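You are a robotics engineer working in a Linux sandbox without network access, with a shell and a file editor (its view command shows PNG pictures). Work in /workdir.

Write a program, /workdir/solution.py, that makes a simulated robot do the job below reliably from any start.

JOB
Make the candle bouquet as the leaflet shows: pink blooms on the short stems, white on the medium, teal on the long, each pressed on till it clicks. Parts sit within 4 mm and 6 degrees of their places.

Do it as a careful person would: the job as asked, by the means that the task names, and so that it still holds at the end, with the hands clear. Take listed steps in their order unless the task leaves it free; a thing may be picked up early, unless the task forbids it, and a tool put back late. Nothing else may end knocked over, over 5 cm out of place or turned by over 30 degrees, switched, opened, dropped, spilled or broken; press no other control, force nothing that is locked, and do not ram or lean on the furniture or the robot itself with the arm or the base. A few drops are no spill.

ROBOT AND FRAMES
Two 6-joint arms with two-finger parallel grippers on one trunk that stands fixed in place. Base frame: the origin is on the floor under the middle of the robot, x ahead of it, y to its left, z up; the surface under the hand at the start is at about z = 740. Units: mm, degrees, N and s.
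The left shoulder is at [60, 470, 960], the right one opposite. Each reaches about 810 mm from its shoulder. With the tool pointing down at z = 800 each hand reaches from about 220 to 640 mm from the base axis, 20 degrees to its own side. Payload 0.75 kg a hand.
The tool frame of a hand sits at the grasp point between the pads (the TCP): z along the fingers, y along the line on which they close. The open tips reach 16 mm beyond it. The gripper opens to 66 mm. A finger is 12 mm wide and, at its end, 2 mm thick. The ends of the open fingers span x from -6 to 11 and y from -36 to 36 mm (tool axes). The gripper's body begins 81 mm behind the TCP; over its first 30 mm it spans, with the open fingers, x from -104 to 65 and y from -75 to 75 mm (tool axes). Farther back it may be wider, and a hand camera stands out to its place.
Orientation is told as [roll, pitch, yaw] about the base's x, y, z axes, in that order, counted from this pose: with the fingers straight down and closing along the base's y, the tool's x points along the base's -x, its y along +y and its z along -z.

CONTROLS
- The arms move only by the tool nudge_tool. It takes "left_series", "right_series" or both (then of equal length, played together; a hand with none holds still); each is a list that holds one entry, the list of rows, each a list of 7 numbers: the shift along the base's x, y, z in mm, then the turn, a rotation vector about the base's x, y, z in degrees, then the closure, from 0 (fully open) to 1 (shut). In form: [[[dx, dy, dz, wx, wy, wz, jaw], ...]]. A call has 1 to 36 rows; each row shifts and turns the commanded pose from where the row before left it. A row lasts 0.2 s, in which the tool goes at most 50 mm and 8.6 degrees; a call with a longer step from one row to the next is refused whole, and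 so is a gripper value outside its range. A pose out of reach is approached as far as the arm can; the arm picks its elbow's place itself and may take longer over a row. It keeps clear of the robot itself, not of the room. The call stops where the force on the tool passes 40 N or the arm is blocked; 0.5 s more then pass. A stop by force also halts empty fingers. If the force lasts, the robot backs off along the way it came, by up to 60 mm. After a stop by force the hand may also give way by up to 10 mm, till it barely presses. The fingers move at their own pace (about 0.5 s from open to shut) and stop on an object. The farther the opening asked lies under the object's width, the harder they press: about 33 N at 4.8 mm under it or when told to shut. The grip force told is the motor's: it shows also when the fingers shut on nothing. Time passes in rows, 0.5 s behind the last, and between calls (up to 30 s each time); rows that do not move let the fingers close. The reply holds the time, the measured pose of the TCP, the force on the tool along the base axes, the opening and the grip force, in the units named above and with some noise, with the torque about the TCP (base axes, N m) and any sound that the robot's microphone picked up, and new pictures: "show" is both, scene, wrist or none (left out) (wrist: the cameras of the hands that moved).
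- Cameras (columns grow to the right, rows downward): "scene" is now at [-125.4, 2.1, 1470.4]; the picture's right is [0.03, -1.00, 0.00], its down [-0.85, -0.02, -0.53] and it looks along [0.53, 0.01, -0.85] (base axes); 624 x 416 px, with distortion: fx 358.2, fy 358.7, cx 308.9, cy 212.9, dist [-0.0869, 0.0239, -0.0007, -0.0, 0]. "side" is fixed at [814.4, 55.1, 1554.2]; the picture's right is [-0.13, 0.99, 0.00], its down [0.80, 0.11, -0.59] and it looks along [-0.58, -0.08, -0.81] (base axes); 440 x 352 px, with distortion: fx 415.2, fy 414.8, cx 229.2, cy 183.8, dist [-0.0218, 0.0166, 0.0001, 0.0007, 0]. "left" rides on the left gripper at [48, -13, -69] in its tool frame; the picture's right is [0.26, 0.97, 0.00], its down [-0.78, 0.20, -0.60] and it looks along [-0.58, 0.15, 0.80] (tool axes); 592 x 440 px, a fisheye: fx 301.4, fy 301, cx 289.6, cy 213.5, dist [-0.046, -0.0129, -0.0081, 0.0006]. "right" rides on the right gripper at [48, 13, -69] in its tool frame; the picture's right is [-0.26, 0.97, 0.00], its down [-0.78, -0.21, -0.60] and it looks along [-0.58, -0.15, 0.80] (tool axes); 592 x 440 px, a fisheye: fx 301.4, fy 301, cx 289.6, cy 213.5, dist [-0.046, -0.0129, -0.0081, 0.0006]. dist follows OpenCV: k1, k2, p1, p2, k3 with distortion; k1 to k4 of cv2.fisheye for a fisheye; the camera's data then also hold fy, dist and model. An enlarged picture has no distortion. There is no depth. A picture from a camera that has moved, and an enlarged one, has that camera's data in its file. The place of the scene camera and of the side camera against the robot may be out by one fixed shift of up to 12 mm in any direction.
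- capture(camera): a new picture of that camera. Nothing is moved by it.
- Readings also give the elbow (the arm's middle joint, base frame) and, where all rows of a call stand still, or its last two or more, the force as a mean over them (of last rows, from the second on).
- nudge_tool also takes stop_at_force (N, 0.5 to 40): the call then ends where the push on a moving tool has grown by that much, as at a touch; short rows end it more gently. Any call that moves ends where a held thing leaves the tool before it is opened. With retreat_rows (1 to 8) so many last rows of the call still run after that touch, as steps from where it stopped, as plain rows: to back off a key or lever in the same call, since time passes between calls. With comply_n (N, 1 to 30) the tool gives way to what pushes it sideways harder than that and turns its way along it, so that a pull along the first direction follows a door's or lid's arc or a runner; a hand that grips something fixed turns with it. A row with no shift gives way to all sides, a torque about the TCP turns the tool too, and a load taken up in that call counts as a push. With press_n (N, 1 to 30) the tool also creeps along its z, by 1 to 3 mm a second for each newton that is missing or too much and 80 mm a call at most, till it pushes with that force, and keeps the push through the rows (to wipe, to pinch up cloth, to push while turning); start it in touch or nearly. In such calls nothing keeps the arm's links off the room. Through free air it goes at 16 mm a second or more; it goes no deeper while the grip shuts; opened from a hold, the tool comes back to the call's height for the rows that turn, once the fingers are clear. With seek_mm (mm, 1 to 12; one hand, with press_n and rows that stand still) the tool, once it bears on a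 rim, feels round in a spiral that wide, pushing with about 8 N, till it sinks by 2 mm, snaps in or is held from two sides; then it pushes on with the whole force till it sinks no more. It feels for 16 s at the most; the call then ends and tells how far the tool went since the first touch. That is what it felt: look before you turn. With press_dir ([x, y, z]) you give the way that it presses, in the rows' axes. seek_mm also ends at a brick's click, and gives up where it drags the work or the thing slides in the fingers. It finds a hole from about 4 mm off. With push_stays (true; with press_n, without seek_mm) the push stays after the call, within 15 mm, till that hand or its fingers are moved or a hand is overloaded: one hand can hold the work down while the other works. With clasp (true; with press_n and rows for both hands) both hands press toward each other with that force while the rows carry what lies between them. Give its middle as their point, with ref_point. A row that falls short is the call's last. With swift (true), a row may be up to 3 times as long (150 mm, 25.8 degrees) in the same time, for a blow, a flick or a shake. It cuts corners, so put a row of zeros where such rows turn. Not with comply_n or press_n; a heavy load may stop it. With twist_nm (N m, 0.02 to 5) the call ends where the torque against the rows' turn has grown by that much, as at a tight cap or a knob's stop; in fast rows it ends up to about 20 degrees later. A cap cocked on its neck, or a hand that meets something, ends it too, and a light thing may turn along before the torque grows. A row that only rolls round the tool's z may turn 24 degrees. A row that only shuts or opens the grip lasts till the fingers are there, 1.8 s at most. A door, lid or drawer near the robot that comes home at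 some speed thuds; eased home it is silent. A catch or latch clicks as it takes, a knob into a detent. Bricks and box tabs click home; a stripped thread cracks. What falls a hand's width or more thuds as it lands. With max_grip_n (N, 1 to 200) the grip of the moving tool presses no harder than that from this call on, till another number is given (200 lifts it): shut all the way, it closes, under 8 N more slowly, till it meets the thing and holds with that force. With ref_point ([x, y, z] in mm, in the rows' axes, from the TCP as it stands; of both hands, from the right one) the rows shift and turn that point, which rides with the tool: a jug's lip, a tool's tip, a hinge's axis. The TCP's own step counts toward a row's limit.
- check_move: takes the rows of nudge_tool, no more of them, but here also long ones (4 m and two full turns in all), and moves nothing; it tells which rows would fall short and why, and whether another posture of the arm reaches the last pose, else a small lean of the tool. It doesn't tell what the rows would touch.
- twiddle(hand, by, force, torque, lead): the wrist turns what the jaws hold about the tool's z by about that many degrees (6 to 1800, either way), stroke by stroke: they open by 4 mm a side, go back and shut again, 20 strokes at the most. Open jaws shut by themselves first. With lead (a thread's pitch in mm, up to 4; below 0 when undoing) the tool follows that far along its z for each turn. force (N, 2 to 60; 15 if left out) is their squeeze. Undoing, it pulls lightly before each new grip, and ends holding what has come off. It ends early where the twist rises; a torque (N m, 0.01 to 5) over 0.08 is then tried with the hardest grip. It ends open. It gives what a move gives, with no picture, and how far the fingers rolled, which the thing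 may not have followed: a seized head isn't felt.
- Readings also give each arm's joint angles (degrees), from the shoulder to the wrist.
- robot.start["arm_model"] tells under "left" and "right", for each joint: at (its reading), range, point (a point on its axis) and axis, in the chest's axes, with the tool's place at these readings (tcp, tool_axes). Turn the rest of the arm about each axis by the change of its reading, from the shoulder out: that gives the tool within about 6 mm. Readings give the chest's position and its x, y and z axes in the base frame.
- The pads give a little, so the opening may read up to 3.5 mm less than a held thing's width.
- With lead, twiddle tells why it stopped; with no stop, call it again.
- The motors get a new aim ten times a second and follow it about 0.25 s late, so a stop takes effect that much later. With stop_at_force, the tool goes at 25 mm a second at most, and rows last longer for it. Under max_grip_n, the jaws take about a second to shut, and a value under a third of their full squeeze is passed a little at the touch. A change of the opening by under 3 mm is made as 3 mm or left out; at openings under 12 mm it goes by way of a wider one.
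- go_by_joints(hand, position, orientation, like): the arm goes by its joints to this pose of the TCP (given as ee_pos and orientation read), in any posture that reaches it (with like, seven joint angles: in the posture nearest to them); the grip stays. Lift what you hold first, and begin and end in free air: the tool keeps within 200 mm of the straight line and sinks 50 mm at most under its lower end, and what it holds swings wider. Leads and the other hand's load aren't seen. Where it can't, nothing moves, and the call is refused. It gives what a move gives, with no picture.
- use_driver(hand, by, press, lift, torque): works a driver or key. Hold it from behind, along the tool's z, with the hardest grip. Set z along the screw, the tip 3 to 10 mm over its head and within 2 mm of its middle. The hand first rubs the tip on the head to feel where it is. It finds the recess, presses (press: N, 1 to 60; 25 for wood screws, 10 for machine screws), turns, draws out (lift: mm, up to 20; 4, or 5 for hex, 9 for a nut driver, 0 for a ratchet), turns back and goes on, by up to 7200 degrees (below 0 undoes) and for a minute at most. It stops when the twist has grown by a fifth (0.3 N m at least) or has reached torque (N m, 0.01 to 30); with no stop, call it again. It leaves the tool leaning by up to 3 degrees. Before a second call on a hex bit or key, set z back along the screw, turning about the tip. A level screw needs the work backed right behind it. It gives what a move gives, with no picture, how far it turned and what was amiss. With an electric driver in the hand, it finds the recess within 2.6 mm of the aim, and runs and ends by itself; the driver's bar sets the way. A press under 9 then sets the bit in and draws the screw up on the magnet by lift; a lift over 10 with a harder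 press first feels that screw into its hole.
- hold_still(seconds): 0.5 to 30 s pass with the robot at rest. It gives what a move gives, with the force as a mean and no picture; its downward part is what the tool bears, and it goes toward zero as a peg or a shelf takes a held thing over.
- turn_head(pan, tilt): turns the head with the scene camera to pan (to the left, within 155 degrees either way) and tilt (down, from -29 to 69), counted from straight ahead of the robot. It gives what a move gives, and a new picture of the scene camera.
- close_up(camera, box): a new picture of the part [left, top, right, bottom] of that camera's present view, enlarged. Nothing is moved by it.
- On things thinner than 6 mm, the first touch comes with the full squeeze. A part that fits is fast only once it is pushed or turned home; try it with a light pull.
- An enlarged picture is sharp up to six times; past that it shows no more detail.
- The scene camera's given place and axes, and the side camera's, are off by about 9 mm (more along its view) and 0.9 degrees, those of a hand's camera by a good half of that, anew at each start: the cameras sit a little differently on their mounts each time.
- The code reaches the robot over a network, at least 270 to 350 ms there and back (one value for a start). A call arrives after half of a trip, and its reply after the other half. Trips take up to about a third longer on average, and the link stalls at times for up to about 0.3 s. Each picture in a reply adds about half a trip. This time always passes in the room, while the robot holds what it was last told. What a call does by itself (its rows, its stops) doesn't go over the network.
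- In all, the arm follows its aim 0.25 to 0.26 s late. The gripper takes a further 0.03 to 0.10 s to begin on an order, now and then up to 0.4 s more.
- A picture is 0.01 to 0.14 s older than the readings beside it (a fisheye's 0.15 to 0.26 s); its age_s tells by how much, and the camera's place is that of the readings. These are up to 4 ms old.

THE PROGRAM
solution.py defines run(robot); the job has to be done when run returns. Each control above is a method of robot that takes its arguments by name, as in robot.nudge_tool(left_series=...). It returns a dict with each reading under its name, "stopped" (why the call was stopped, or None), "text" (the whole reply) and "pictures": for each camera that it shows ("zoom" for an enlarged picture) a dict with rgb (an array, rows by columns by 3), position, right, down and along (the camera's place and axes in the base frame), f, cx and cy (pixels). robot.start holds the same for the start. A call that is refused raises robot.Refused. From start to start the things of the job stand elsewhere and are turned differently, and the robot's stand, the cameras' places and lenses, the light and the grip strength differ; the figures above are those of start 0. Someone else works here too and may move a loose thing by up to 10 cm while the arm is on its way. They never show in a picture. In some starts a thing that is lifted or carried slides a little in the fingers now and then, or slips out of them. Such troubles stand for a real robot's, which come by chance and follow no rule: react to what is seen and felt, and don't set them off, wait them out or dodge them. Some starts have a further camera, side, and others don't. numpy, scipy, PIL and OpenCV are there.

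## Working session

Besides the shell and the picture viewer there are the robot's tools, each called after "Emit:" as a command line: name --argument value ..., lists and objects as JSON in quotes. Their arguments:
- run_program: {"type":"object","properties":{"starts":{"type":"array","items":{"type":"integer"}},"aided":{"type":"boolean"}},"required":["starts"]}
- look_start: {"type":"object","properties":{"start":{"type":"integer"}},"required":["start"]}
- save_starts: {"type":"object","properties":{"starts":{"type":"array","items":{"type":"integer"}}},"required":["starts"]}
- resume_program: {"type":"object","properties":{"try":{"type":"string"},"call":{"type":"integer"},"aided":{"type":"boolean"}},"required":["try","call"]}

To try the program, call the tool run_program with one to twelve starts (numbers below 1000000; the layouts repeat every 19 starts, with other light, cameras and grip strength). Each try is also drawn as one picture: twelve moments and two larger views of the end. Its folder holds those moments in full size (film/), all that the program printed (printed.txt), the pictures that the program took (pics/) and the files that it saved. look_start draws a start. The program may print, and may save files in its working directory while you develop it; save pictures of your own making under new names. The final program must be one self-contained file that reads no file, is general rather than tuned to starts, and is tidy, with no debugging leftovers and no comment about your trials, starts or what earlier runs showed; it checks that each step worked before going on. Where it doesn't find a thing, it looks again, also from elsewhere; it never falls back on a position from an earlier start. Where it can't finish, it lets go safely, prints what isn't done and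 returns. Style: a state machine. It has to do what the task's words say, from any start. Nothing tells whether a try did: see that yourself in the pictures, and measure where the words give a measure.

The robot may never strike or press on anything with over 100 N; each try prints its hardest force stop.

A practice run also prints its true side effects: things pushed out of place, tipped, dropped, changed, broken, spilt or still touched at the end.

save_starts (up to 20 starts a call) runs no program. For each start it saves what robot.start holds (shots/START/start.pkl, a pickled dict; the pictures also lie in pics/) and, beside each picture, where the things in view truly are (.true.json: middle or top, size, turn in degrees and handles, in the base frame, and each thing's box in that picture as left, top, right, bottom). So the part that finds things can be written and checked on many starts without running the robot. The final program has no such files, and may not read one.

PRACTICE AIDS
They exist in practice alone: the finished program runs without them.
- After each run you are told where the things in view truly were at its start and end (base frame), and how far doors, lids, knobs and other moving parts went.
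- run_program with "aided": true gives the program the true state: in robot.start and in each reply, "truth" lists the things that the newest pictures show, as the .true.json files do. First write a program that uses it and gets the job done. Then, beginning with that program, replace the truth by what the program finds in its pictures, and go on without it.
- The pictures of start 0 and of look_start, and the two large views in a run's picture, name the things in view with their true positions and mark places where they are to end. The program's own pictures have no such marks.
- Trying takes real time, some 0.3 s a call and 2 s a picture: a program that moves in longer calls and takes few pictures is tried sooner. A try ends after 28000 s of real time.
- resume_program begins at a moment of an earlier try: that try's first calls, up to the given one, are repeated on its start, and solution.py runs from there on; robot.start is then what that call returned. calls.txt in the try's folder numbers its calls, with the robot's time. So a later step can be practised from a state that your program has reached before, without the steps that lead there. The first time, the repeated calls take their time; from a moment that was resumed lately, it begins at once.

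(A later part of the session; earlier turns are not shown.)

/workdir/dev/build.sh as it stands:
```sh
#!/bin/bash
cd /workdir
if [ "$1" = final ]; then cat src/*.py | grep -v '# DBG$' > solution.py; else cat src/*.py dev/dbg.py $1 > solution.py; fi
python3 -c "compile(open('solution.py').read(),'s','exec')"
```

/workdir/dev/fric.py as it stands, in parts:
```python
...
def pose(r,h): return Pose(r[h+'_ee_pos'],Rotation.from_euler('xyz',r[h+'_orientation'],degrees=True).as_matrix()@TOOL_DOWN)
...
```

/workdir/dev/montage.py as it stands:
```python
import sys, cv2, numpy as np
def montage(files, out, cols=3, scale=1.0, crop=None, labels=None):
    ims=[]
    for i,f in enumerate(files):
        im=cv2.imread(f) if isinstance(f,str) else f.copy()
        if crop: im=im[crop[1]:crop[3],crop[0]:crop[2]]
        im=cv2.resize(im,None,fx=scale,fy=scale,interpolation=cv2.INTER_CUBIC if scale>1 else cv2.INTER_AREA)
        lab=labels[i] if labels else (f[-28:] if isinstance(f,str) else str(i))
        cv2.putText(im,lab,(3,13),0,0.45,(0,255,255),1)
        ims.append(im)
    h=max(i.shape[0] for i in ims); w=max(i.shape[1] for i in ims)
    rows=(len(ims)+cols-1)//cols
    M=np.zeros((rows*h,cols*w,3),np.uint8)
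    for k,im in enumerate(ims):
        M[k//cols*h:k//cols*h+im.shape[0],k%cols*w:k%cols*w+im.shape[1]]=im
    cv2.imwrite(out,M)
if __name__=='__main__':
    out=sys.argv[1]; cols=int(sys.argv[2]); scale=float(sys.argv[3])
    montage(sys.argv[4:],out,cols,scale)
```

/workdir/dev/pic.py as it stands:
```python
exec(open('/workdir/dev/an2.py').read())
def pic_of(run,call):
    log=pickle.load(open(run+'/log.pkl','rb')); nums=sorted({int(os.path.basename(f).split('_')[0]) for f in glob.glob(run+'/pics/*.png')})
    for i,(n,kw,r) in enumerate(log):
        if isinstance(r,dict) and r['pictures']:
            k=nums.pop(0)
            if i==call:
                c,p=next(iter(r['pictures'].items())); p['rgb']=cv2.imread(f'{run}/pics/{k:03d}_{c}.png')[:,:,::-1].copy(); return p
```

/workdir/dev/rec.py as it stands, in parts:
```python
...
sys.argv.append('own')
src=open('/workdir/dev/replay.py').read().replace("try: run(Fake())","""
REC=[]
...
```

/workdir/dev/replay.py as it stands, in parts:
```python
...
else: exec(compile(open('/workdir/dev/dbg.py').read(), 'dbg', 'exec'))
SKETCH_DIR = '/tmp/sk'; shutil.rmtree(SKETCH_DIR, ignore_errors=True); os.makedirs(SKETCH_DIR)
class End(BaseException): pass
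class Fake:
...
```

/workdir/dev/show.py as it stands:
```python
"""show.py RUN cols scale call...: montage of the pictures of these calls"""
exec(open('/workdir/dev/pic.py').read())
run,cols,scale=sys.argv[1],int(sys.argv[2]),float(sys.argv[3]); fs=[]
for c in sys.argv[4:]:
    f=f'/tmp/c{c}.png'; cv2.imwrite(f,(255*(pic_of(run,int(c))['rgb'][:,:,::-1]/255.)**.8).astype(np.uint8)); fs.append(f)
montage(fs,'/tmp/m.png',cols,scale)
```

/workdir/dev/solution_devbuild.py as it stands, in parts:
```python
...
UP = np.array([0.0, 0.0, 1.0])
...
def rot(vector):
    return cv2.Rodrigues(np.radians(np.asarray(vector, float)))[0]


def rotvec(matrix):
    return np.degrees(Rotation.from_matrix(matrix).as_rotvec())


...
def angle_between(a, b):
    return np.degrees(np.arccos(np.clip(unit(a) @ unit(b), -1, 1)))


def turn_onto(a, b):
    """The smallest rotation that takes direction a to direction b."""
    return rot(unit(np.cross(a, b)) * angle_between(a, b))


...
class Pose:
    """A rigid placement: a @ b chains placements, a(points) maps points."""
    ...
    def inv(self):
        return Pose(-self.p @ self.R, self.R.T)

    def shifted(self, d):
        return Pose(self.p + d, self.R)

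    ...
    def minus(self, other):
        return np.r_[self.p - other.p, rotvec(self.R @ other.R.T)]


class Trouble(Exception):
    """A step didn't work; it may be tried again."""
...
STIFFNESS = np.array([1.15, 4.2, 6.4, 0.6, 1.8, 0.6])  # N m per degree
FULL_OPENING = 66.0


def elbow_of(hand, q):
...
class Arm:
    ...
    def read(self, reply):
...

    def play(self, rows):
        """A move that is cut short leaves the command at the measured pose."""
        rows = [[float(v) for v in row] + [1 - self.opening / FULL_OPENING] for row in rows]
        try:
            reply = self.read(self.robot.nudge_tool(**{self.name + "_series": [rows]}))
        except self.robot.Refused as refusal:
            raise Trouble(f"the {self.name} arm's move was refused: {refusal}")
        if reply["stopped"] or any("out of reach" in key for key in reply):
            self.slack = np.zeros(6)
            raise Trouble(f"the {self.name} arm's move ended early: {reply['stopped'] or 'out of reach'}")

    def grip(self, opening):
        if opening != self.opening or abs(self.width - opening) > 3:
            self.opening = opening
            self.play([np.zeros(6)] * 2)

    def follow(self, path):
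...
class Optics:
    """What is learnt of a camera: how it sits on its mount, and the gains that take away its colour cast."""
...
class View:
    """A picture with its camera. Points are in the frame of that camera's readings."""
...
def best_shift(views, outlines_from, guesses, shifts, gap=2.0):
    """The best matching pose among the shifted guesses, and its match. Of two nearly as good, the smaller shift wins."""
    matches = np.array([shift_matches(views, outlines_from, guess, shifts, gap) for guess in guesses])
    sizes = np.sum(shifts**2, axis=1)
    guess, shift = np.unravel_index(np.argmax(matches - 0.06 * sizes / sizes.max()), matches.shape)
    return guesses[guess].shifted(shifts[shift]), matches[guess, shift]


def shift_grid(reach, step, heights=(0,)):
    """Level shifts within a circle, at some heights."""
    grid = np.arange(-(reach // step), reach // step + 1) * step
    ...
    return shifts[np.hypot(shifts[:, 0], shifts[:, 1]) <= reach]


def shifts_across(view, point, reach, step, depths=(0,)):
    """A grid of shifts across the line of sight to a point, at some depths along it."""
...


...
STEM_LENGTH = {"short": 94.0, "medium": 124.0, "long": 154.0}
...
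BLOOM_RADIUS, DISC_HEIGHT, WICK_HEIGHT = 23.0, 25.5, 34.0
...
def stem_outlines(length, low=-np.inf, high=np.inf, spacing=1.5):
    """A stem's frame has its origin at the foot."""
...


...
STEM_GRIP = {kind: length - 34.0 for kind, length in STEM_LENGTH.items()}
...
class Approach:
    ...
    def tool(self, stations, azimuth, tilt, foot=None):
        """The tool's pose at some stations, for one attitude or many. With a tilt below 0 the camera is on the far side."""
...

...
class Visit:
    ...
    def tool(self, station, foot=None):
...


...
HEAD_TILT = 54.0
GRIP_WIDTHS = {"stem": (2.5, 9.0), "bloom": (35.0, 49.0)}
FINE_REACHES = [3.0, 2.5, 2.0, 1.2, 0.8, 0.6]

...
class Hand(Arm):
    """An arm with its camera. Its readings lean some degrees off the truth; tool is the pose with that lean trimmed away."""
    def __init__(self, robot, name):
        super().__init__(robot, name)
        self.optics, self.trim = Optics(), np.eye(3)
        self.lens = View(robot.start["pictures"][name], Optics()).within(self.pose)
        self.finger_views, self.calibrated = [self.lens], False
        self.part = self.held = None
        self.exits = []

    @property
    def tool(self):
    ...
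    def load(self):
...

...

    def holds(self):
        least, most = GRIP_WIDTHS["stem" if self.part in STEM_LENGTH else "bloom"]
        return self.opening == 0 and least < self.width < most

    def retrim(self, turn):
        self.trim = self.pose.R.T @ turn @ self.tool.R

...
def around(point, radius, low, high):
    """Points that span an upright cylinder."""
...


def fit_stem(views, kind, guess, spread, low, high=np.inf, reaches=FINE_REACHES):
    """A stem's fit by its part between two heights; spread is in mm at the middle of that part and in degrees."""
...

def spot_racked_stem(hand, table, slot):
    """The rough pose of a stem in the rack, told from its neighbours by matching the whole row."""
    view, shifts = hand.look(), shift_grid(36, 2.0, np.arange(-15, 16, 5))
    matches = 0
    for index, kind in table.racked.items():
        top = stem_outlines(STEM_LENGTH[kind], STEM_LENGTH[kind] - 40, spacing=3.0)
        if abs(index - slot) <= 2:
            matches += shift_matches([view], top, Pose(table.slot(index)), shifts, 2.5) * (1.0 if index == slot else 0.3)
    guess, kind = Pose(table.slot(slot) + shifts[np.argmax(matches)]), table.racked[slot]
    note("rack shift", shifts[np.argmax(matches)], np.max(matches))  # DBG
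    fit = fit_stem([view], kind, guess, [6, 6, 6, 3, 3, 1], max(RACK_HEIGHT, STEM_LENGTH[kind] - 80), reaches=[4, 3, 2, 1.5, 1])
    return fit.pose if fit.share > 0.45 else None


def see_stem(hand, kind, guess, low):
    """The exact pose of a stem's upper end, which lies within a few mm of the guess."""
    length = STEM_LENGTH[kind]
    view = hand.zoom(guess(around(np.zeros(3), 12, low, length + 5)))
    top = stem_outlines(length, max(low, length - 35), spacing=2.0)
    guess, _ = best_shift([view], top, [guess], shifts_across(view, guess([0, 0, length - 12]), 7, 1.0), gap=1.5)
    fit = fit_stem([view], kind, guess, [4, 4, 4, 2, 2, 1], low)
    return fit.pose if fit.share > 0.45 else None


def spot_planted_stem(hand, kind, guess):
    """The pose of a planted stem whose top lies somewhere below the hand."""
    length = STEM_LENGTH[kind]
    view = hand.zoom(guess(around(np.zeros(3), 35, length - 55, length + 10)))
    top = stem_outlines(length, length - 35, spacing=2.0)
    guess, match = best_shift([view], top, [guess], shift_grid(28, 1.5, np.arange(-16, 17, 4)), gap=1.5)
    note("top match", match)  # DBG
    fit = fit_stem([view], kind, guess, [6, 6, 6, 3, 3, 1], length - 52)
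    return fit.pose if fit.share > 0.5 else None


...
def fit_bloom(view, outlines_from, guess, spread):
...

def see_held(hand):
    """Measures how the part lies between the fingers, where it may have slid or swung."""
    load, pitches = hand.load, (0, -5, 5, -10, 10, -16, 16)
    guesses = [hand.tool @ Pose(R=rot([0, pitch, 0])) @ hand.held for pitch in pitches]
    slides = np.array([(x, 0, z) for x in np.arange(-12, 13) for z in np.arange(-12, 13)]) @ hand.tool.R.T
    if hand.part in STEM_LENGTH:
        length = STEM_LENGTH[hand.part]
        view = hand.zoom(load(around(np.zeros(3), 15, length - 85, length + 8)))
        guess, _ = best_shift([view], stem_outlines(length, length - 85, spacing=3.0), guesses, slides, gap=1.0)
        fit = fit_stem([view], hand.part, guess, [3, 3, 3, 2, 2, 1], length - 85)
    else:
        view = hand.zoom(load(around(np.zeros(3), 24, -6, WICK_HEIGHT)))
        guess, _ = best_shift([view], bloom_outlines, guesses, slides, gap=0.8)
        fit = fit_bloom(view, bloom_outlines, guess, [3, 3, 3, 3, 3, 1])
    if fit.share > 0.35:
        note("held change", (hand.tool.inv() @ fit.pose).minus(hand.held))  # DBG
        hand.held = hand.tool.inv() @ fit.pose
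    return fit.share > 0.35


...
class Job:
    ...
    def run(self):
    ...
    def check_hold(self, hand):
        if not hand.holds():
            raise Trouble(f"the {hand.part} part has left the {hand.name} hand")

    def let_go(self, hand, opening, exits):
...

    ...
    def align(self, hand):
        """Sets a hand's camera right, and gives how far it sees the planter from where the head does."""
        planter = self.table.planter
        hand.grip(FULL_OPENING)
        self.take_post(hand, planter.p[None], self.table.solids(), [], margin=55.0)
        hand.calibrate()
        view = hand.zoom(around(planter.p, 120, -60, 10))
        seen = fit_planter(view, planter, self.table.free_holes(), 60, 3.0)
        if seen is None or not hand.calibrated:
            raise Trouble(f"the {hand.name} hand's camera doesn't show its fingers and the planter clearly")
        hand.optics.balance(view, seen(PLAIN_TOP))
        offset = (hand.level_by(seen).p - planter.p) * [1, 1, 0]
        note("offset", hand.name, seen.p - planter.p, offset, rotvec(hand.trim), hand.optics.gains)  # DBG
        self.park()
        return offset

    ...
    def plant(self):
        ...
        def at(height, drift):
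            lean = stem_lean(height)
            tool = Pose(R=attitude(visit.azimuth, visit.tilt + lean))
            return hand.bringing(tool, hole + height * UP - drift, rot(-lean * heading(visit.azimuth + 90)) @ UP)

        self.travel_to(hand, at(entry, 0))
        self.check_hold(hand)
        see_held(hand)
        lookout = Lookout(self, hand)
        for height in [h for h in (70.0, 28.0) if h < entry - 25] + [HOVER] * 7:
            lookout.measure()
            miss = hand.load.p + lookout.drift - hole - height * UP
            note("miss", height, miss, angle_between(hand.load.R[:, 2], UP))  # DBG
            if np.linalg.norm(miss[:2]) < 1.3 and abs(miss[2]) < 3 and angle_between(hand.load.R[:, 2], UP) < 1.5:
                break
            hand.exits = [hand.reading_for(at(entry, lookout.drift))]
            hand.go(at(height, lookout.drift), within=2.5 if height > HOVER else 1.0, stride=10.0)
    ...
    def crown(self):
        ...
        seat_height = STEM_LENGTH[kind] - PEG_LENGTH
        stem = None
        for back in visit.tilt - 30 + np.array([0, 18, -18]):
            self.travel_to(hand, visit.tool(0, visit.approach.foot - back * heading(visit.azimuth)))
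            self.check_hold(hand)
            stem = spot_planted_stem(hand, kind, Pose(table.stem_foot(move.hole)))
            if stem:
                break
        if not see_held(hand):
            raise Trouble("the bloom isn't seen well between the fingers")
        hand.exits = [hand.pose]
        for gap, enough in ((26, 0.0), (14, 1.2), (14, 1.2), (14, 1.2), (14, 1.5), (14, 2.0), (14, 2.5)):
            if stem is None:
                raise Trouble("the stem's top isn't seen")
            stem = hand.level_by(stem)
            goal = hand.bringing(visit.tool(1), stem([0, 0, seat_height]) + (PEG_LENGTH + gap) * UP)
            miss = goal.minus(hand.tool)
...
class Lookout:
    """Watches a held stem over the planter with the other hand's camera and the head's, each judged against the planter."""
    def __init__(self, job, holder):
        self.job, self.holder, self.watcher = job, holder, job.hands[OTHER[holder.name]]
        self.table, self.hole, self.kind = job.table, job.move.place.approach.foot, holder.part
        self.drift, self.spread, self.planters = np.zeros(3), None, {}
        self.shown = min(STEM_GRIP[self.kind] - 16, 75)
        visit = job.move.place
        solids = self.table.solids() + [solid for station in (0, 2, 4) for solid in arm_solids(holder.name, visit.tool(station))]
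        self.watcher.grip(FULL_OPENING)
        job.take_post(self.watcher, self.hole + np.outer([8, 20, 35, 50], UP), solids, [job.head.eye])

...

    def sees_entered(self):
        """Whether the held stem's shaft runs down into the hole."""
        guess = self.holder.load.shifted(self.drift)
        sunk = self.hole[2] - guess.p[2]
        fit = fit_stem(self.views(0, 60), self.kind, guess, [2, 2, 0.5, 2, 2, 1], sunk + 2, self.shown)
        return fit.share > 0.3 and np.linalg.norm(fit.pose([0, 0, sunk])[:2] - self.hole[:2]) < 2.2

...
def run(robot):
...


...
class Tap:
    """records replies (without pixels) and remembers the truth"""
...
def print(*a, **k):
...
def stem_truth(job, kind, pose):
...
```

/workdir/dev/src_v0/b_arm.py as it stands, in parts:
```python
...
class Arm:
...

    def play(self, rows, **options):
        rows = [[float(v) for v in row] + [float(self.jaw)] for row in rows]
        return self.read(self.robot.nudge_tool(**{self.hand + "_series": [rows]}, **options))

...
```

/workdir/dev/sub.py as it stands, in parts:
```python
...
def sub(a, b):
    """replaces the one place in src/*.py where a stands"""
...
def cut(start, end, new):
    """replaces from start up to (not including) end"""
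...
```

```bash
cd /workdir && python3 - <<'E'
import pickle,numpy as np
from scipy.spatial.transform import Rotation
np.set_printoptions(precision=1,suppress=True)
L=pickle.load(open('/workdir/runs/015_start7/log.pkl','rb'))
for i in range(346,366):
    n,kw,r=L[i]
    for h in ('left','right'):
      if h+'_ee_pos' in r and r[h+'_gripper_force']>5:
        R=Rotation.from_euler('xyz',r[h+'_orientation'],degrees=True).as_matrix()@np.diag([-1,1,-1.]); p=np.array(r[h+'_ee_pos'])
        t=[t for t in r['truth'] if t['name'].startswith('long')][0]
        print(i,h,p,r[h+'_grip_width'],t['centre'],t['tilt'],R.T@(np.array(t['centre'])-p))
E
grep drift runs/015_start7/notes.txt | cut -c1-60 | awk 'NR%4==1'; awk -F'[][ ]' '$2>=256 && $2<=280' runs/015_start6/notes.txt | grep -v planter | cut -c1-160; python3 dev/show.py runs/015_start6 4 0.55 269 270 272 273;  cp /tmp/m.png /tmp/m1.png; python3 dev/show.py runs/015_start7 2 0.7 346 351; python3 dev/montage.py /tmp/m2.png 1 1 /tmp/m1.png /tmp/m.png
```

```text
347 left [547.3 208.6 854.9] 4.2 [542.0, 209.0, 822.0] 2 [22.8 -0.3 24.3]
348 left [548.6 207.6 914.4] 4.2 [543.0, 208.0, 881.0] 2 [23.2 -0.6 24.7]
349 left [ 551.2  206.2 1024.3] 4.2 [547.0, 208.0, 991.0] 2 [23.1  1.5 24.4]
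350 left [ 435.6   86.2 1048. ] 4.2 [437.0, 82.0, 1015.0] 12 [22.4  0.5 24.6]
352 left [ 435.6   86.2 1048. ] 4.2 [437.0, 82.0, 1015.0] 12 [22.4  0.4 24.6]
353 left [ 435.6   86.2 1048. ] 4.2 [437.0, 82.0, 1015.0] 12 [22.4  0.4 24.6]
356 left [449.   67.5 975.2] 4.2 [447.0, 66.0, 942.0] 6 [23.2  0.6 23.8]
357 left [448.6  65.9 980. ] 4.2 [447.0, 64.0, 947.0] 6 [22.7  0.5 24.1]
360 left [453.9  61.6 937.2] 4.2 [451.0, 62.0, 904.0] 2 [23.   1.7 24.1]
363 left [458.2  58.1 915.1] 4.2 [454.0, 59.0, 882.0] 0 [23.2  1.  24. ]
[38 82s] drift [ 0.76  6.32 -0.14] match 0.97 spread 0.16 tr
[82 156s] drift [-0.47  8.6  -1.31] match 1.0 spread 0.11 tr
[200 359s] drift [-2.27 14.08 -5.59] match 1.0 spread 0.1 tr
[244 430s] drift [-0.68 14.74 -5.5 ] match 1.0 spread 0.12 t
[362 630s] drift [-2.7  11.44 -5.19] match 1.0 spread 0.09 t
[256 502s] stem [ 1.12 -4.95  1.72 -2.04 -0.24  0.  ] 93 0.64 [0.82 2.22 0.26 1.49 0.57 1.  ]
[256 502s] held change [ 4.27  0.11  2.68  0.14  2.95 -0.08]
[260 508s] stem [ 0.02 -2.13 -0.72 -5.08  3.75 -0.03] 160 0.74 [0.14 0.11 0.16 0.21 0.33 1.  ]
[260 508s] drift [-0.01  7.92 13.54] match 0.92 spread 0.15 trim [ 4.46 -3.03 -2.4 ]
[260 508s]    stem error [0.38 0.02 0.91] tilt 12.32 12
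[260 508s] miss 70.0 [-5.92 -0.74 43.34] 12.32
[263 512s] stem [-0.03 -0.33 -0.61  0.72 -0.15  0.01] 151 0.7 [0.12 0.09 0.17 0.18 0.24 1.  ]
[263 512s] drift [-0.28  7.45 13.07] match 1.0 spread 0.13 trim [ 4.25 -2.36 -2.2 ]
[263 512s]    stem error [-0.47 -0.85  0.18] tilt 5.24 5
[263 512s] miss 28.0 [-1.65  1.38 38.44] 5.24
[266 515s] stem [ 0.49  1.03 -1.46 -0.05  0.07 -0.  ] 144 0.66 [0.12 0.09 0.18 0.18 0.21 1.  ]
[266 515s] drift [ 0.32  7.56 13.61] match 1.0 spread 0.12 trim [ 4.31 -2.4  -2.25]
[266 515s]    stem error [-0.55 -0.63  0.32] tilt 2.2 2
[266 515s] miss 7.0 [-0.12  1.89 20.36] 2.2
[270 519s] stem [0.14 0.55 0.51 0.09 0.17 0.  ] 117 0.54 [0.11 0.1  0.18 0.22 0.21 1.  ]
[270 519s] drift [ 0.73  6.97 14.13] match 0.87 spread 0.13 trim [ 4.43 -2.27 -2.34]
[270 519s]    stem error [0.27 0.01 0.17] tilt 0.37 0
[270 519s] miss 7.0 [-0.27  0.01  1.17] 0.37
[271 523s] sink -10.0 [-0.75  0.54 -0.32] [ 0.4 -0.4  3.1]
[273 523s] stem [ 0.47  0.03 -0.   -0.31 -1.   -0.  ] 65 0.41 [0.21 0.23 0.5  0.35 0.33 1.  ]
[274 527s] sink -34.0 [-0.78 -0.17  0.99] [ 0.7 -1.8  3. ]
[279 532s] stem [ 0.78 -2.29  0.15 -1.1  -0.5   0.  ] 250 0.91 [0.2  0.15 0.1  0.09 0.12 1.  ]
[279 532s] standing 0.15
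[279 532s] == SURVEY
```

View /tmp/m2.png

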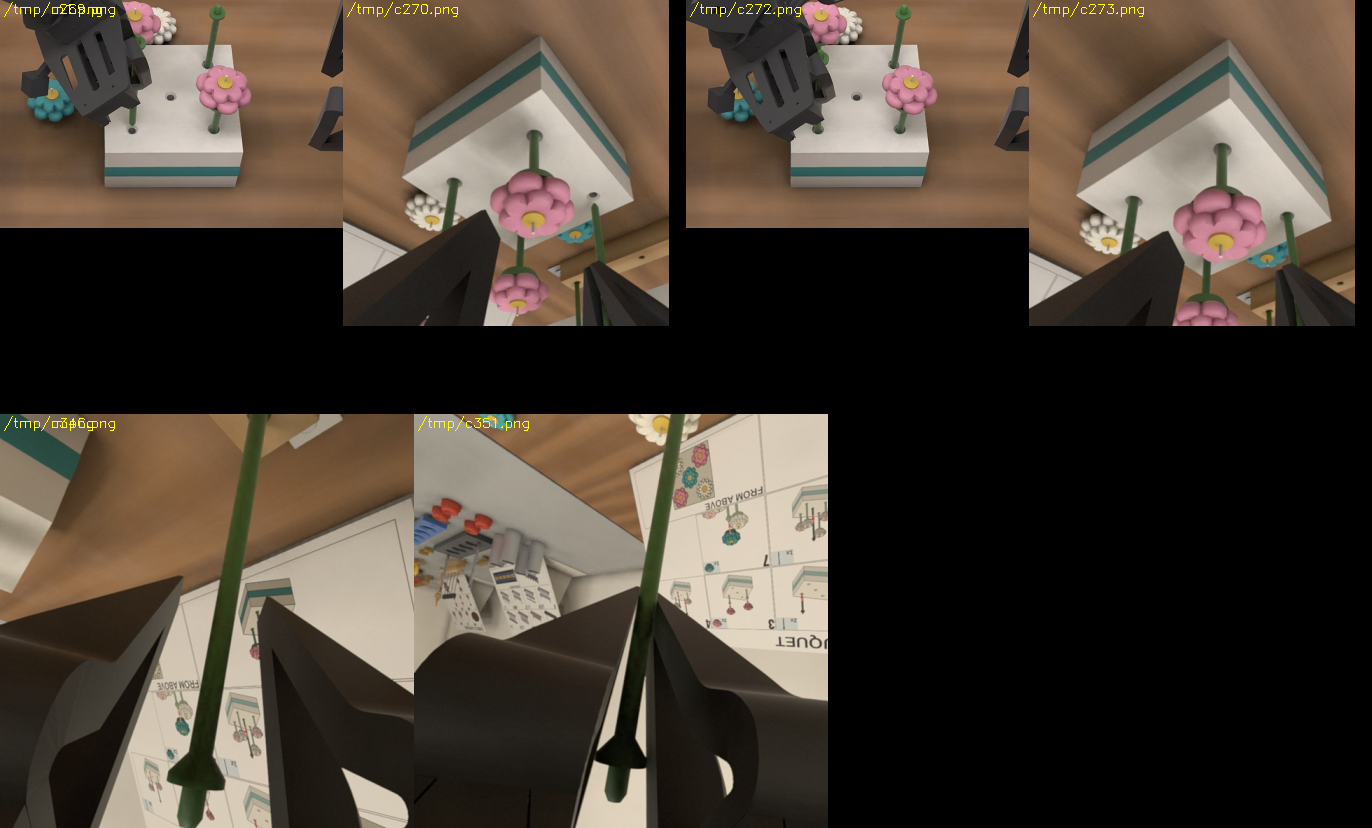

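```bash
cd /workdir && awk -F'[][ ]' '$2>=336 && $2<=348' runs/015_start7/notes.txt | cut -c1-200; for s in 0 1 3 4 6 7 8 9 10 11 12 14; do (python3 dev/rec.py runs/015_start$s > /tmp/rec$s.txt 2>&1 &) ; done; sleep 200; nproc; tail -qn1 /tmp/rec?.txt /tmp/rec??.txt; ls -la /tmp/rec_*
```

```text
[338 594s] rack shift [ 26. -22. -10.] 1.0
[338 594s] stem [-9.8   5.85  5.85 -1.57 -0.29  0.01] 131 0.95 [3.51 3.16 0.77 1.17 1.31 1.  ]
[338 594s] station 1 seen [560.28 209.82 739.15] planned [545. 221. 745.] miss [ 33.9  -30.71 -48.15  -1.83  -1.15   0.13] trim [-4.96  6.12  1.79]
[340 596s] stem [-9.78  6.21  2.82  1.06  1.76  0.  ] 95 0.66 [1.93 1.87 0.32 0.96 0.99 1.  ]
[340 596s] station 2 seen [551.03 210.56 739.29] planned [545. 221. 745.] miss [  9.73 -18.14 -12.71   1.15   1.79  -0.02] trim [-5.37  4.16  2.23]
[344 602s] stem [-3.16  2.94  2.27  1.68  1.43 -0.  ] 103 0.69 [1.58 1.44 0.2  0.72 0.78 1.  ]
[344 602s] station 2 seen [548.57 208.11 735.87] planned [545. 221. 745.] miss [-3.23 -1.99 -3.23  1.78  1.59 -0.2 ] trim [-5.25  1.96  2.27]
[346 604s] stem [-0.87  1.93  0.73  0.81  0.36  0.  ] 104 0.71 [1.58 1.33 0.13 0.64 0.76 1.  ]
[346 604s] station 2 seen [548.26 208.3  735.62] planned [545. 221. 745.] miss [ 0.96 -0.3   0.72  0.76 -0.17  0.22] trim [-5.    1.12  2.15]
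[347 606s] width 4.2
[348 608s] == PLANT
2
[137 252s] == PLAN
[105 205s] == PLAN
FileExistsError: [Errno 17] File exists: '/tmp/sk'
[134 258s] planter [ 0.01 -0.    0.03 -0.06 -0.07 -0.  ] 179 0.92
[102 208s] == PLAN
[172 313s] == PLAN
[176 329s] == PLAN
FileExistsError: [Errno 17] File exists: '/tmp/sk'
[139 263s] == PLAN
[170 310s] planter [ 0.04  0.03 -0.01  0.01 -0.01 -0.01] 146 0.92
[164 311s] planter [-0.01  0.   -0.15 -0.01 -0.03  0.01] 177 0.91
[99 199s] == PLAN
-rw-r--r-- 1 agent agent 84382823 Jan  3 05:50 /tmp/rec_013_start18.pkl
-rw-r--r-- 1 agent agent 48478069 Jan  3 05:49 /tmp/rec_013_start2.pkl
-rw-r--r-- 1 agent agent  7595461 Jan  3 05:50 /tmp/rec_013_start5.pkl
```

```bash
cd /workdir && pkill -f dev/rec.py; rm -f /tmp/rec_013*; cat > dev/rec2.py <<'E'
"""rec2.py RUNDIR: replays with the run's own code; stores the inputs of see_held, see_stem, spot_planted_stem and Lookout.measure"""
import sys
sys.argv.append('own')
src=open('/workdir/dev/replay.py').read().replace("SKETCH_DIR = '/tmp/sk'; shutil.rmtree(SKETCH_DIR, ignore_errors=True); os.makedirs(SKETCH_DIR)","SKETCH_DIR='/tmp/none'").replace("try: run(Fake())","""
REC=[]; SEEN=[]
def P(p): return p and (p.p,p.R)
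def pk(v,optics): return (dict(v.picture,rgb=cv2.imencode('.png',v.picture['rgb'])[1]),v.cam.p,v.cam.R,optics.gains)
_zoom=Hand.zoom
def zoom(self,pts):
    v=_zoom(self,pts); SEEN[:]=[pk(v,self.optics)]; return v
Hand.zoom=zoom
def wrapf(name):
    f=globals()[name]
    def g(hand,*a):
        st=dict(name=hand.name,tool=P(hand.tool),pose=P(hand.pose),held=P(hand.held),part=hand.part,width=hand.width)
        r=f(hand,*a); REC.append((name,Tap.calls,list(SEEN),st,[P(x) if isinstance(x,Pose) else x for x in a],P(r) if isinstance(r,Pose) else r,P(hand.held),Tap.truth)); return r
    globals()[name]=g
for n in ('see_held','see_stem','spot_planted_stem','see_bloom'): wrapf(n)
_views,_measure=Lookout.views,Lookout.measure
def views(self,*a):
    vs=_views(self,*a); self.last=[pk(vs[0],self.job.head.optics),pk(vs[1],self.watcher.optics)]; return vs
def measure(self):
    h=self.holder; st=dict(tool=P(h.tool),held=P(h.held),drift=self.drift,first=self.spread is None,kind=self.kind,shown=self.shown,hole=self.hole)
    _measure(self); REC.append(('measure',Tap.calls,self.last,st,[],P(h.load.shifted(self.drift)),None,Tap.truth))
Lookout.views,Lookout.measure=views,measure
def sketch(*a): pass
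try: run(Fake())""")
exec(src)
pickle.dump(REC,open('/tmp/r2_'+os.path.basename(d)+'.pkl','wb'))
E
export OMP_NUM_THREADS=1 OPENBLAS_NUM_THREADS=1; time (for s in 12 7 6 1 11 8 4 0 3 9; do echo $s; done | xargs -P2 -I{} sh -c 'python3 dev/rec2.py runs/015_start{} > /tmp/rec{}.txt 2>&1'); ls -la /tmp/r2_*
```

```text
-rw-r--r-- 1 agent agent 36796825 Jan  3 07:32 /tmp/r2_015_start0.pkl
-rw-r--r-- 1 agent agent 47277314 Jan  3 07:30 /tmp/r2_015_start1.pkl
-rw-r--r-- 1 agent agent 42761373 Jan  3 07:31 /tmp/r2_015_start11.pkl
-rw-r--r-- 1 agent agent 20317127 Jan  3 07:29 /tmp/r2_015_start12.pkl
-rw-r--r-- 1 agent agent 48985026 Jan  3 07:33 /tmp/r2_015_start3.pkl
-rw-r--r-- 1 agent agent 47525444 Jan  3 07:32 /tmp/r2_015_start4.pkl
-rw-r--r-- 1 agent agent 44604508 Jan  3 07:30 /tmp/r2_015_start6.pkl
-rw-r--r-- 1 agent agent 40685954 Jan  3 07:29 /tmp/r2_015_start7.pkl
-rw-r--r-- 1 agent agent 36281748 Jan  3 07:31 /tmp/r2_015_start8.pkl
-rw-r--r-- 1 agent agent 35576305 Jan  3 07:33 /tmp/r2_015_start9.pkl
real	5m45.391s
user	11m17.422s
sys	0m5.755s
```

```bash
cd /workdir && ls /tmp/r2_* | wc -l && cat > dev/r2.py <<'E'
"""helpers for the records of rec2.py"""
exec(open('/workdir/dev/an2.py').read())
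def note(*a): pass
def sketch(*a): pass
def view_of(pk):
    pic,p,R,g=pk; o=Optics(); o.gains=np.float32(g); v=View(dict(pic,rgb=cv2.imdecode(pic['rgb'],1)),o); v.cam=Pose(p,R); return v
def records(name,pat='*'):
    for f in sorted(glob.glob(f'/tmp/r2_{pat}.pkl')):
        for r in pickle.load(open(f,'rb')):
            if r[0]==name: yield (f[8:-4],)+r[1:]
class FakeHand:
    def __init__(s,st,view):
        s.tool=Pose(*st['tool']); s.held=st['held'] and Pose(*st['held']); s.part=st['part']; s.view=view; s.width=st['width']; s.name=st['name']
    @property
    def load(s): return s.tool@s.held
    def zoom(s,pts): return s.view
E
cat > dev/t_held.py <<'E'
exec(open('/workdir/dev/r2.py').read())
def variant(hand,low,penalty,prior):
    length=STEM_LENGTH[hand.part]; view=hand.view; low=max(length-low,0); pitches=np.array([0,-5,5,-10,10,-16,16])
    slides = np.array([(x, 0, z) for x in np.arange(-14, 15) for z in np.arange(-14, 15)]) @ hand.tool.R.T
    res=[best_shift([view], stem_outlines(length, low, spacing=3.0), [hand.tool @ Pose(R=rot([0, p, 0])) @ hand.held], slides, gap=1.0) for p in pitches]
    i=np.argmax([m-penalty*abs(p) for (g,m),p in zip(res,pitches)])
    fit = fit_stem([view], hand.part, res[i][0], [3, 3, 3, prior, prior, 1], low)
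    return fit
S={}
for run,call,pk,st,a,r,held,truth in records('see_held'):
    if st['part'] not in STEM_LENGTH: continue
    h=FakeHand(st,view_of(pk[0])); line=f"{run[4:]} {call} {st['part'][:4]}"
    for key in [(85,0,2),(200,0.006,2),(200,0.006,1)]:
        f=variant(h,*key); new=h.tool.inv()@f.pose; g=STEM_GRIP[h.part]
        d=h.held.inv()(new([0,0,g]))-[0,0,g]; pitch=new.minus(h.held)[4]
        S.setdefault(key,[]).append((pitch,d[2],f.share)); line+=f" | p{pitch:5.1f} s{d[2]:5.1f} {f.share:.2f}"
    if max(abs(S[k][-1][0]) for k in S)>3 or max(abs(S[k][-1][1]) for k in S)>3: print(line)
for k,v in S.items(): print(k,np.std(v,0),np.mean(v,0),np.min(v,0))
E
OMP_NUM_THREADS=1 python3 dev/t_held.py
```

```text
10
start1 199 medi | p  4.1 s  0.8 0.57 | p  0.8 s  0.2 0.66 | p  0.8 s  0.2 0.65
start1 240 medi | p  0.3 s  0.2 0.87 | p  3.0 s  0.2 0.88 | p  0.0 s  0.2 0.87
start11 73 shor | p -4.4 s  0.4 0.60 | p  0.6 s  0.4 0.64 | p  0.5 s  0.4 0.62
start11 187 medi | p -4.8 s -0.1 0.56 | p  3.7 s  0.4 0.68 | p  4.3 s  0.5 0.69
start12 36 shor | p  7.9 s -0.1 0.65 | p  3.0 s -0.0 0.78 | p  4.3 s -0.1 0.81
start12 181 medi | p 15.8 s  0.2 0.53 | p 16.3 s  2.2 0.48 | p 16.0 s  0.2 0.49
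start3 37 shor | p  2.5 s -0.4 0.74 | p  2.1 s -0.4 0.78 | p  3.2 s -0.5 0.77
start3 72 shor | p  0.3 s  0.1 0.78 | p  0.8 s  0.2 0.80 | p -3.1 s  0.6 0.60
start4 34 shor | p  3.3 s  0.3 0.61 | p  2.2 s  0.1 0.64 | p  1.1 s  0.1 0.65
start4 239 medi | p -1.0 s -0.1 0.59 | p  3.2 s  0.0 0.58 | p  0.9 s  0.2 0.49
start4 365 long | p -3.1 s-13.8 0.61 | p -0.3 s -0.5 0.67 | p -0.2 s -0.5 0.67
start6 34 shor | p  9.4 s -1.3 0.54 | p 10.0 s -1.9 0.57 | p 10.0 s -1.9 0.57
start6 256 medi | p -1.6 s-11.7 0.67 | p  1.1 s 16.6 0.71 | p  3.3 s 18.3 0.66
start7 71 shor | p -3.1 s  0.3 0.88 | p -1.3 s  0.3 0.86 | p -0.9 s  0.2 0.83
start7 351 long | p  1.0 s 14.6 0.68 | p  1.4 s 14.6 0.79 | p  1.1 s 14.5 0.79
start8 71 shor | p  3.3 s  0.3 0.64 | p  2.6 s  0.3 0.65 | p  1.2 s  0.3 0.59
start8 189 medi | p  3.1 s  0.5 0.65 | p  2.5 s  0.5 0.71 | p  1.9 s  0.5 0.72
start9 79 shor | p  3.3 s  0.5 0.72 | p  0.8 s -0.1 0.78 | p  0.7 s -0.1 0.77
(85, 0, 2) [3.34 3.35 0.11] [ 0.64 -0.14  0.73] [ -4.79 -13.76   0.53]
(200, 0.006, 2) [2.59 3.12 0.1 ] [2.   0.72 0.76] [-1.3  -1.95  0.48]
(200, 0.006, 1) [2.72 3.31 0.11] [1.64 0.7  0.74] [-3.11 -2.05  0.49]
```

```bash
cd /workdir && cp -r src dev/src_v3 && cat > /tmp/ed.py <<'E'
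exec(open('/workdir/dev/sub.py').read())
# limited grip
sub('FULL_OPENING = 66.0\n','FULL_OPENING = 66.0\nGRIP_FORCE = 20.0  # N; wax doesn\'t bear the full squeeze\n')
sub('def play(self, rows):','def play(self, rows, **options):')
sub('self.robot.nudge_tool(**{self.name + "_series": [rows]})','self.robot.nudge_tool(**{self.name + "_series": [rows]}, **options)')
sub('            self.play([np.zeros(6)] * 2)\n','            self.play([np.zeros(6)] * 2, max_grip_n=GRIP_FORCE)\n')
# holding
sub('GRIP_WIDTHS = {"stem": (2.5, 9.0), "bloom": (35.0, 49.0)}\n','')
cut('    def holds(self):','    def retrim','''    def holds(self, least=1.0):
        """Whether the shut fingers are kept apart by something."""
        return self.opening == 0 and self.width > self.empty_width + least

''')
sub('        self.exits = []\n\n    @property','        self.exits, self.empty_width = [], 0.0\n\n    @property')
sub('''        planter = self.table.planter
        hand.grip(FULL_OPENING)
''','''        planter = self.table.planter
        hand.grip(0.0)
        hand.empty_width = hand.width
        note("empty", hand.width)  # DBG
        hand.grip(FULL_OPENING)
''')
sub('''        if not hand.holds():
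            self.let_go(hand, visit''','''        if not hand.holds(1.0 if stem else 35.0):
            self.let_go(hand, visit''')
# wider search for a stem's end
cut('def see_stem(','def spot_planted_stem','''def see_stem(hand, kind, guess, low):
    """The exact pose of a stem's upper end, which lies near the guess."""
    length, fits = STEM_LENGTH[kind], []
    view = hand.zoom(guess(around(np.zeros(3), 12, low, length + 5)))
    top = stem_outlines(length, max(low, length - 35), spacing=2.0)
    for reach, depths in ((7, [0]), (18, [-8, 0, 8])):
        start, _ = best_shift([view], top, [guess], shifts_across(view, guess([0, 0, length - 12]), reach, 1.0, depths), gap=1.5)
        fits.append(fit_stem([view], kind, start, [4, 4, 4, 2, 2, 1], low))
        if fits[0].share > 0.8:
            break
    fit = best_of(fits)
    return fit.pose if fit.share > 0.45 else None


''')
sub('def spot_racked_stem(','''def best_of(fits):
    """The first fit, unless another is clearly better."""
    return max(fits, key=lambda fit: fit.count * (1.12 if fit is fits[0] else 1.0))


def spot_racked_stem(''')
cut('def see_held(hand):',None,'''def see_held_bloom(hand):
    """Measures how the bloom lies between the fingers, where it may have slid or swung."""
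    guesses = [hand.tool @ Pose(R=rot([0, swing, 0])) @ hand.held for swing in (0, -5, 5, -10, 10, -16, 16)]
    slides = np.array([(x, 0, z) for x in np.arange(-12, 13) for z in np.arange(-12, 13)]) @ hand.tool.R.T
    view = hand.zoom(hand.load(around(np.zeros(3), 24, -6, WICK_HEIGHT)))
    guess, _ = best_shift([view], bloom_outlines, guesses, slides, gap=0.8)
    fit = fit_bloom(view, bloom_outlines, guess, [3, 3, 3, 3, 3, 1])
    if fit.share > 0.35:
        note("held change", (hand.tool.inv() @ fit.pose).minus(hand.held))  # DBG
        hand.held = hand.tool.inv() @ fit.pose
    return fit.share > 0.35
''')
sub('        see_held(hand)\n        lookout = Lookout','        lookout = Lookout')
sub('if not see_held(hand):','if not see_held_bloom(hand):')
sub('        see_held(hand)\n        home','        if hand.part not in STEM_LENGTH:\n            see_held_bloom(hand)\n        home')
cut('    def measure(self):','    def sees_entered','''    def fit(self, views, held, shifts, spread):
        guess = (self.holder.tool @ held).shifted(self.drift)
        guess, _ = best_shift(views, stem_outlines(STEM_LENGTH[self.kind], high=42, spacing=3.0), [guess], shifts, gap=2.5)
        return fit_stem(views, self.kind, guess, spread, 0, self.shown, [4, 3, 2, 1.5, 1, 1])

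    def search(self, views):
        """Finds the stem, which may have slid down or swung between the fingers."""
        fits = {}
        for swing in (0, -9, 9, -18, 18, -28, 28):
            held = Pose(R=rot([0, swing, 0])) @ self.holder.held
            fits[self.fit(views, held, shift_grid(34, 2.0, np.arange(-32, 21, 4)), [6, 6, 6, 4, 4, 1])] = held
            if best_of(list(fits)).share > 0.8:
                break
        fit = best_of(list(fits))
        self.holder.held, self.found = fits[fit], True
        return fit

    def measure(self):
        """Updates drift, which leads from the holder's idea of the stem's place to the table's frame."""
        holder = self.holder
        height = holder.load.p[2] + self.drift[2] - self.hole[2]
        views = self.views(height - (10 if self.found else 25), height + 75)
        fit = self.fit(views, holder.held, shift_grid(6, 1.0, (-4, -2, 0, 2, 4)), [3, 3, 3, 1.5, 1.5, 1]) if self.found else self.search(views)
        if fit.share < 0.35:
            raise Trouble("the held stem isn't seen over the planter")
        holder.retrim(turn_onto(holder.load.R[:, 2], fit.pose.R[:, 2]))
        self.drift = fit.pose.p - holder.load.p
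        note("drift", self.drift, "share", fit.share, "trim", rotvec(holder.trim))  # DBG
        stem_truth(self.job, self.kind, fit.pose)  # DBG

''')
sub('self.drift, self.spread, self.planters = np.zeros(3), None, {}','self.drift, self.found, self.planters = np.zeros(3), False, {}')
E
python3 /tmp/ed.py && dev/build.sh && cat > dev/t_meas.py <<'E'
exec(open('/workdir/dev/r2.py').read())
import types,time
# first Lookout measure with the held pose spoilt by a swing and a slide
rng=np.random.default_rng(0); E=[]
for run,call,pk,st,a,r,held,truth in records('measure'):
    if not st['first']: continue
    views=[view_of(p) for p in pk]; out=[]
    for swing,slide in ((0,0),(rng.uniform(-25,25),rng.uniform(0,12))):
        L=Lookout.__new__(Lookout); L.kind,L.shown,L.drift=st['kind'],st['shown'],np.zeros(3)
        L.holder=types.SimpleNamespace(tool=Pose(*st['tool']),held=Pose(R=rot([0,swing,0]))@Pose(*st['held'])@Pose([0,0,slide]))
        t=time.process_time(); f=L.search(views); ref=Pose(*r)
        e=(np.linalg.norm(f.pose.p-ref.p),angle_between(f.pose.R[:,2],ref.R[:,2])); E.append(e)
        if e[0]>1.5 or e[1]>1.5: print(run,call,'swing',round(swing),'slide',round(slide),np.round(e,1),'share',round(f.share,2),'tilt',round(angle_between(f.pose.R[:,2],UP),1),f'{time.process_time()-t:.1f}s')
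print(len(E),np.median(E,0))
for run,call,pk,st,a,r,held,truth in records('see_stem'):
    h=FakeHand(st,view_of(pk[0])); p=see_stem(h,a[0],Pose(*a[1]),a[2])
    if p is None or r is None or np.linalg.norm(p.p-r[0])>0.5: print('see_stem',run,call,p and r and p.minus(Pose(*r)))
E
OMP_NUM_THREADS=1 python3 dev/t_meas.py
```

```text
015_start11 39 swing -24 slide 1 [0.5 2. ] share 0.94 tilt 5.8 0.6s
015_start12 185 swing 0 slide 0 [ 0.7 11.9] share 0.96 tilt 10.7 0.4s
015_start12 185 swing 1 slide 4 [ 0.7 11.9] share 0.96 tilt 10.7 0.4s
015_start4 77 swing 14 slide 3 [0.1 2.4] share 0.85 tilt 3.8 0.2s
015_start6 37 swing -13 slide 1 [0.2 1.7] share 0.86 tilt 5.8 0.2s
015_start8 36 swing 22 slide 6 [0.2 1.8] share 0.81 tilt 4.8 1.2s
98 [0. 0.]
see_stem 015_start6 246 [-0.76  0.13 14.6   0.07  0.38  0.  ]
see_stem 015_start6 250 [-0.42  0.09 17.94  0.05  0.2  -0.  ]
see_stem 015_start6 252 [ 0.26  0.01 16.11 -0.03 -0.35  0.  ]
see_stem 015_start7 340 [-1.9   1.94  9.99  1.24  1.28 -0.  ]
see_stem 015_start7 344 [-1.05  0.88 14.39  0.7   0.75 -0.  ]
see_stem 015_start7 346 [-0.06 -0.03 14.34  0.08  0.05 -0.01]
```

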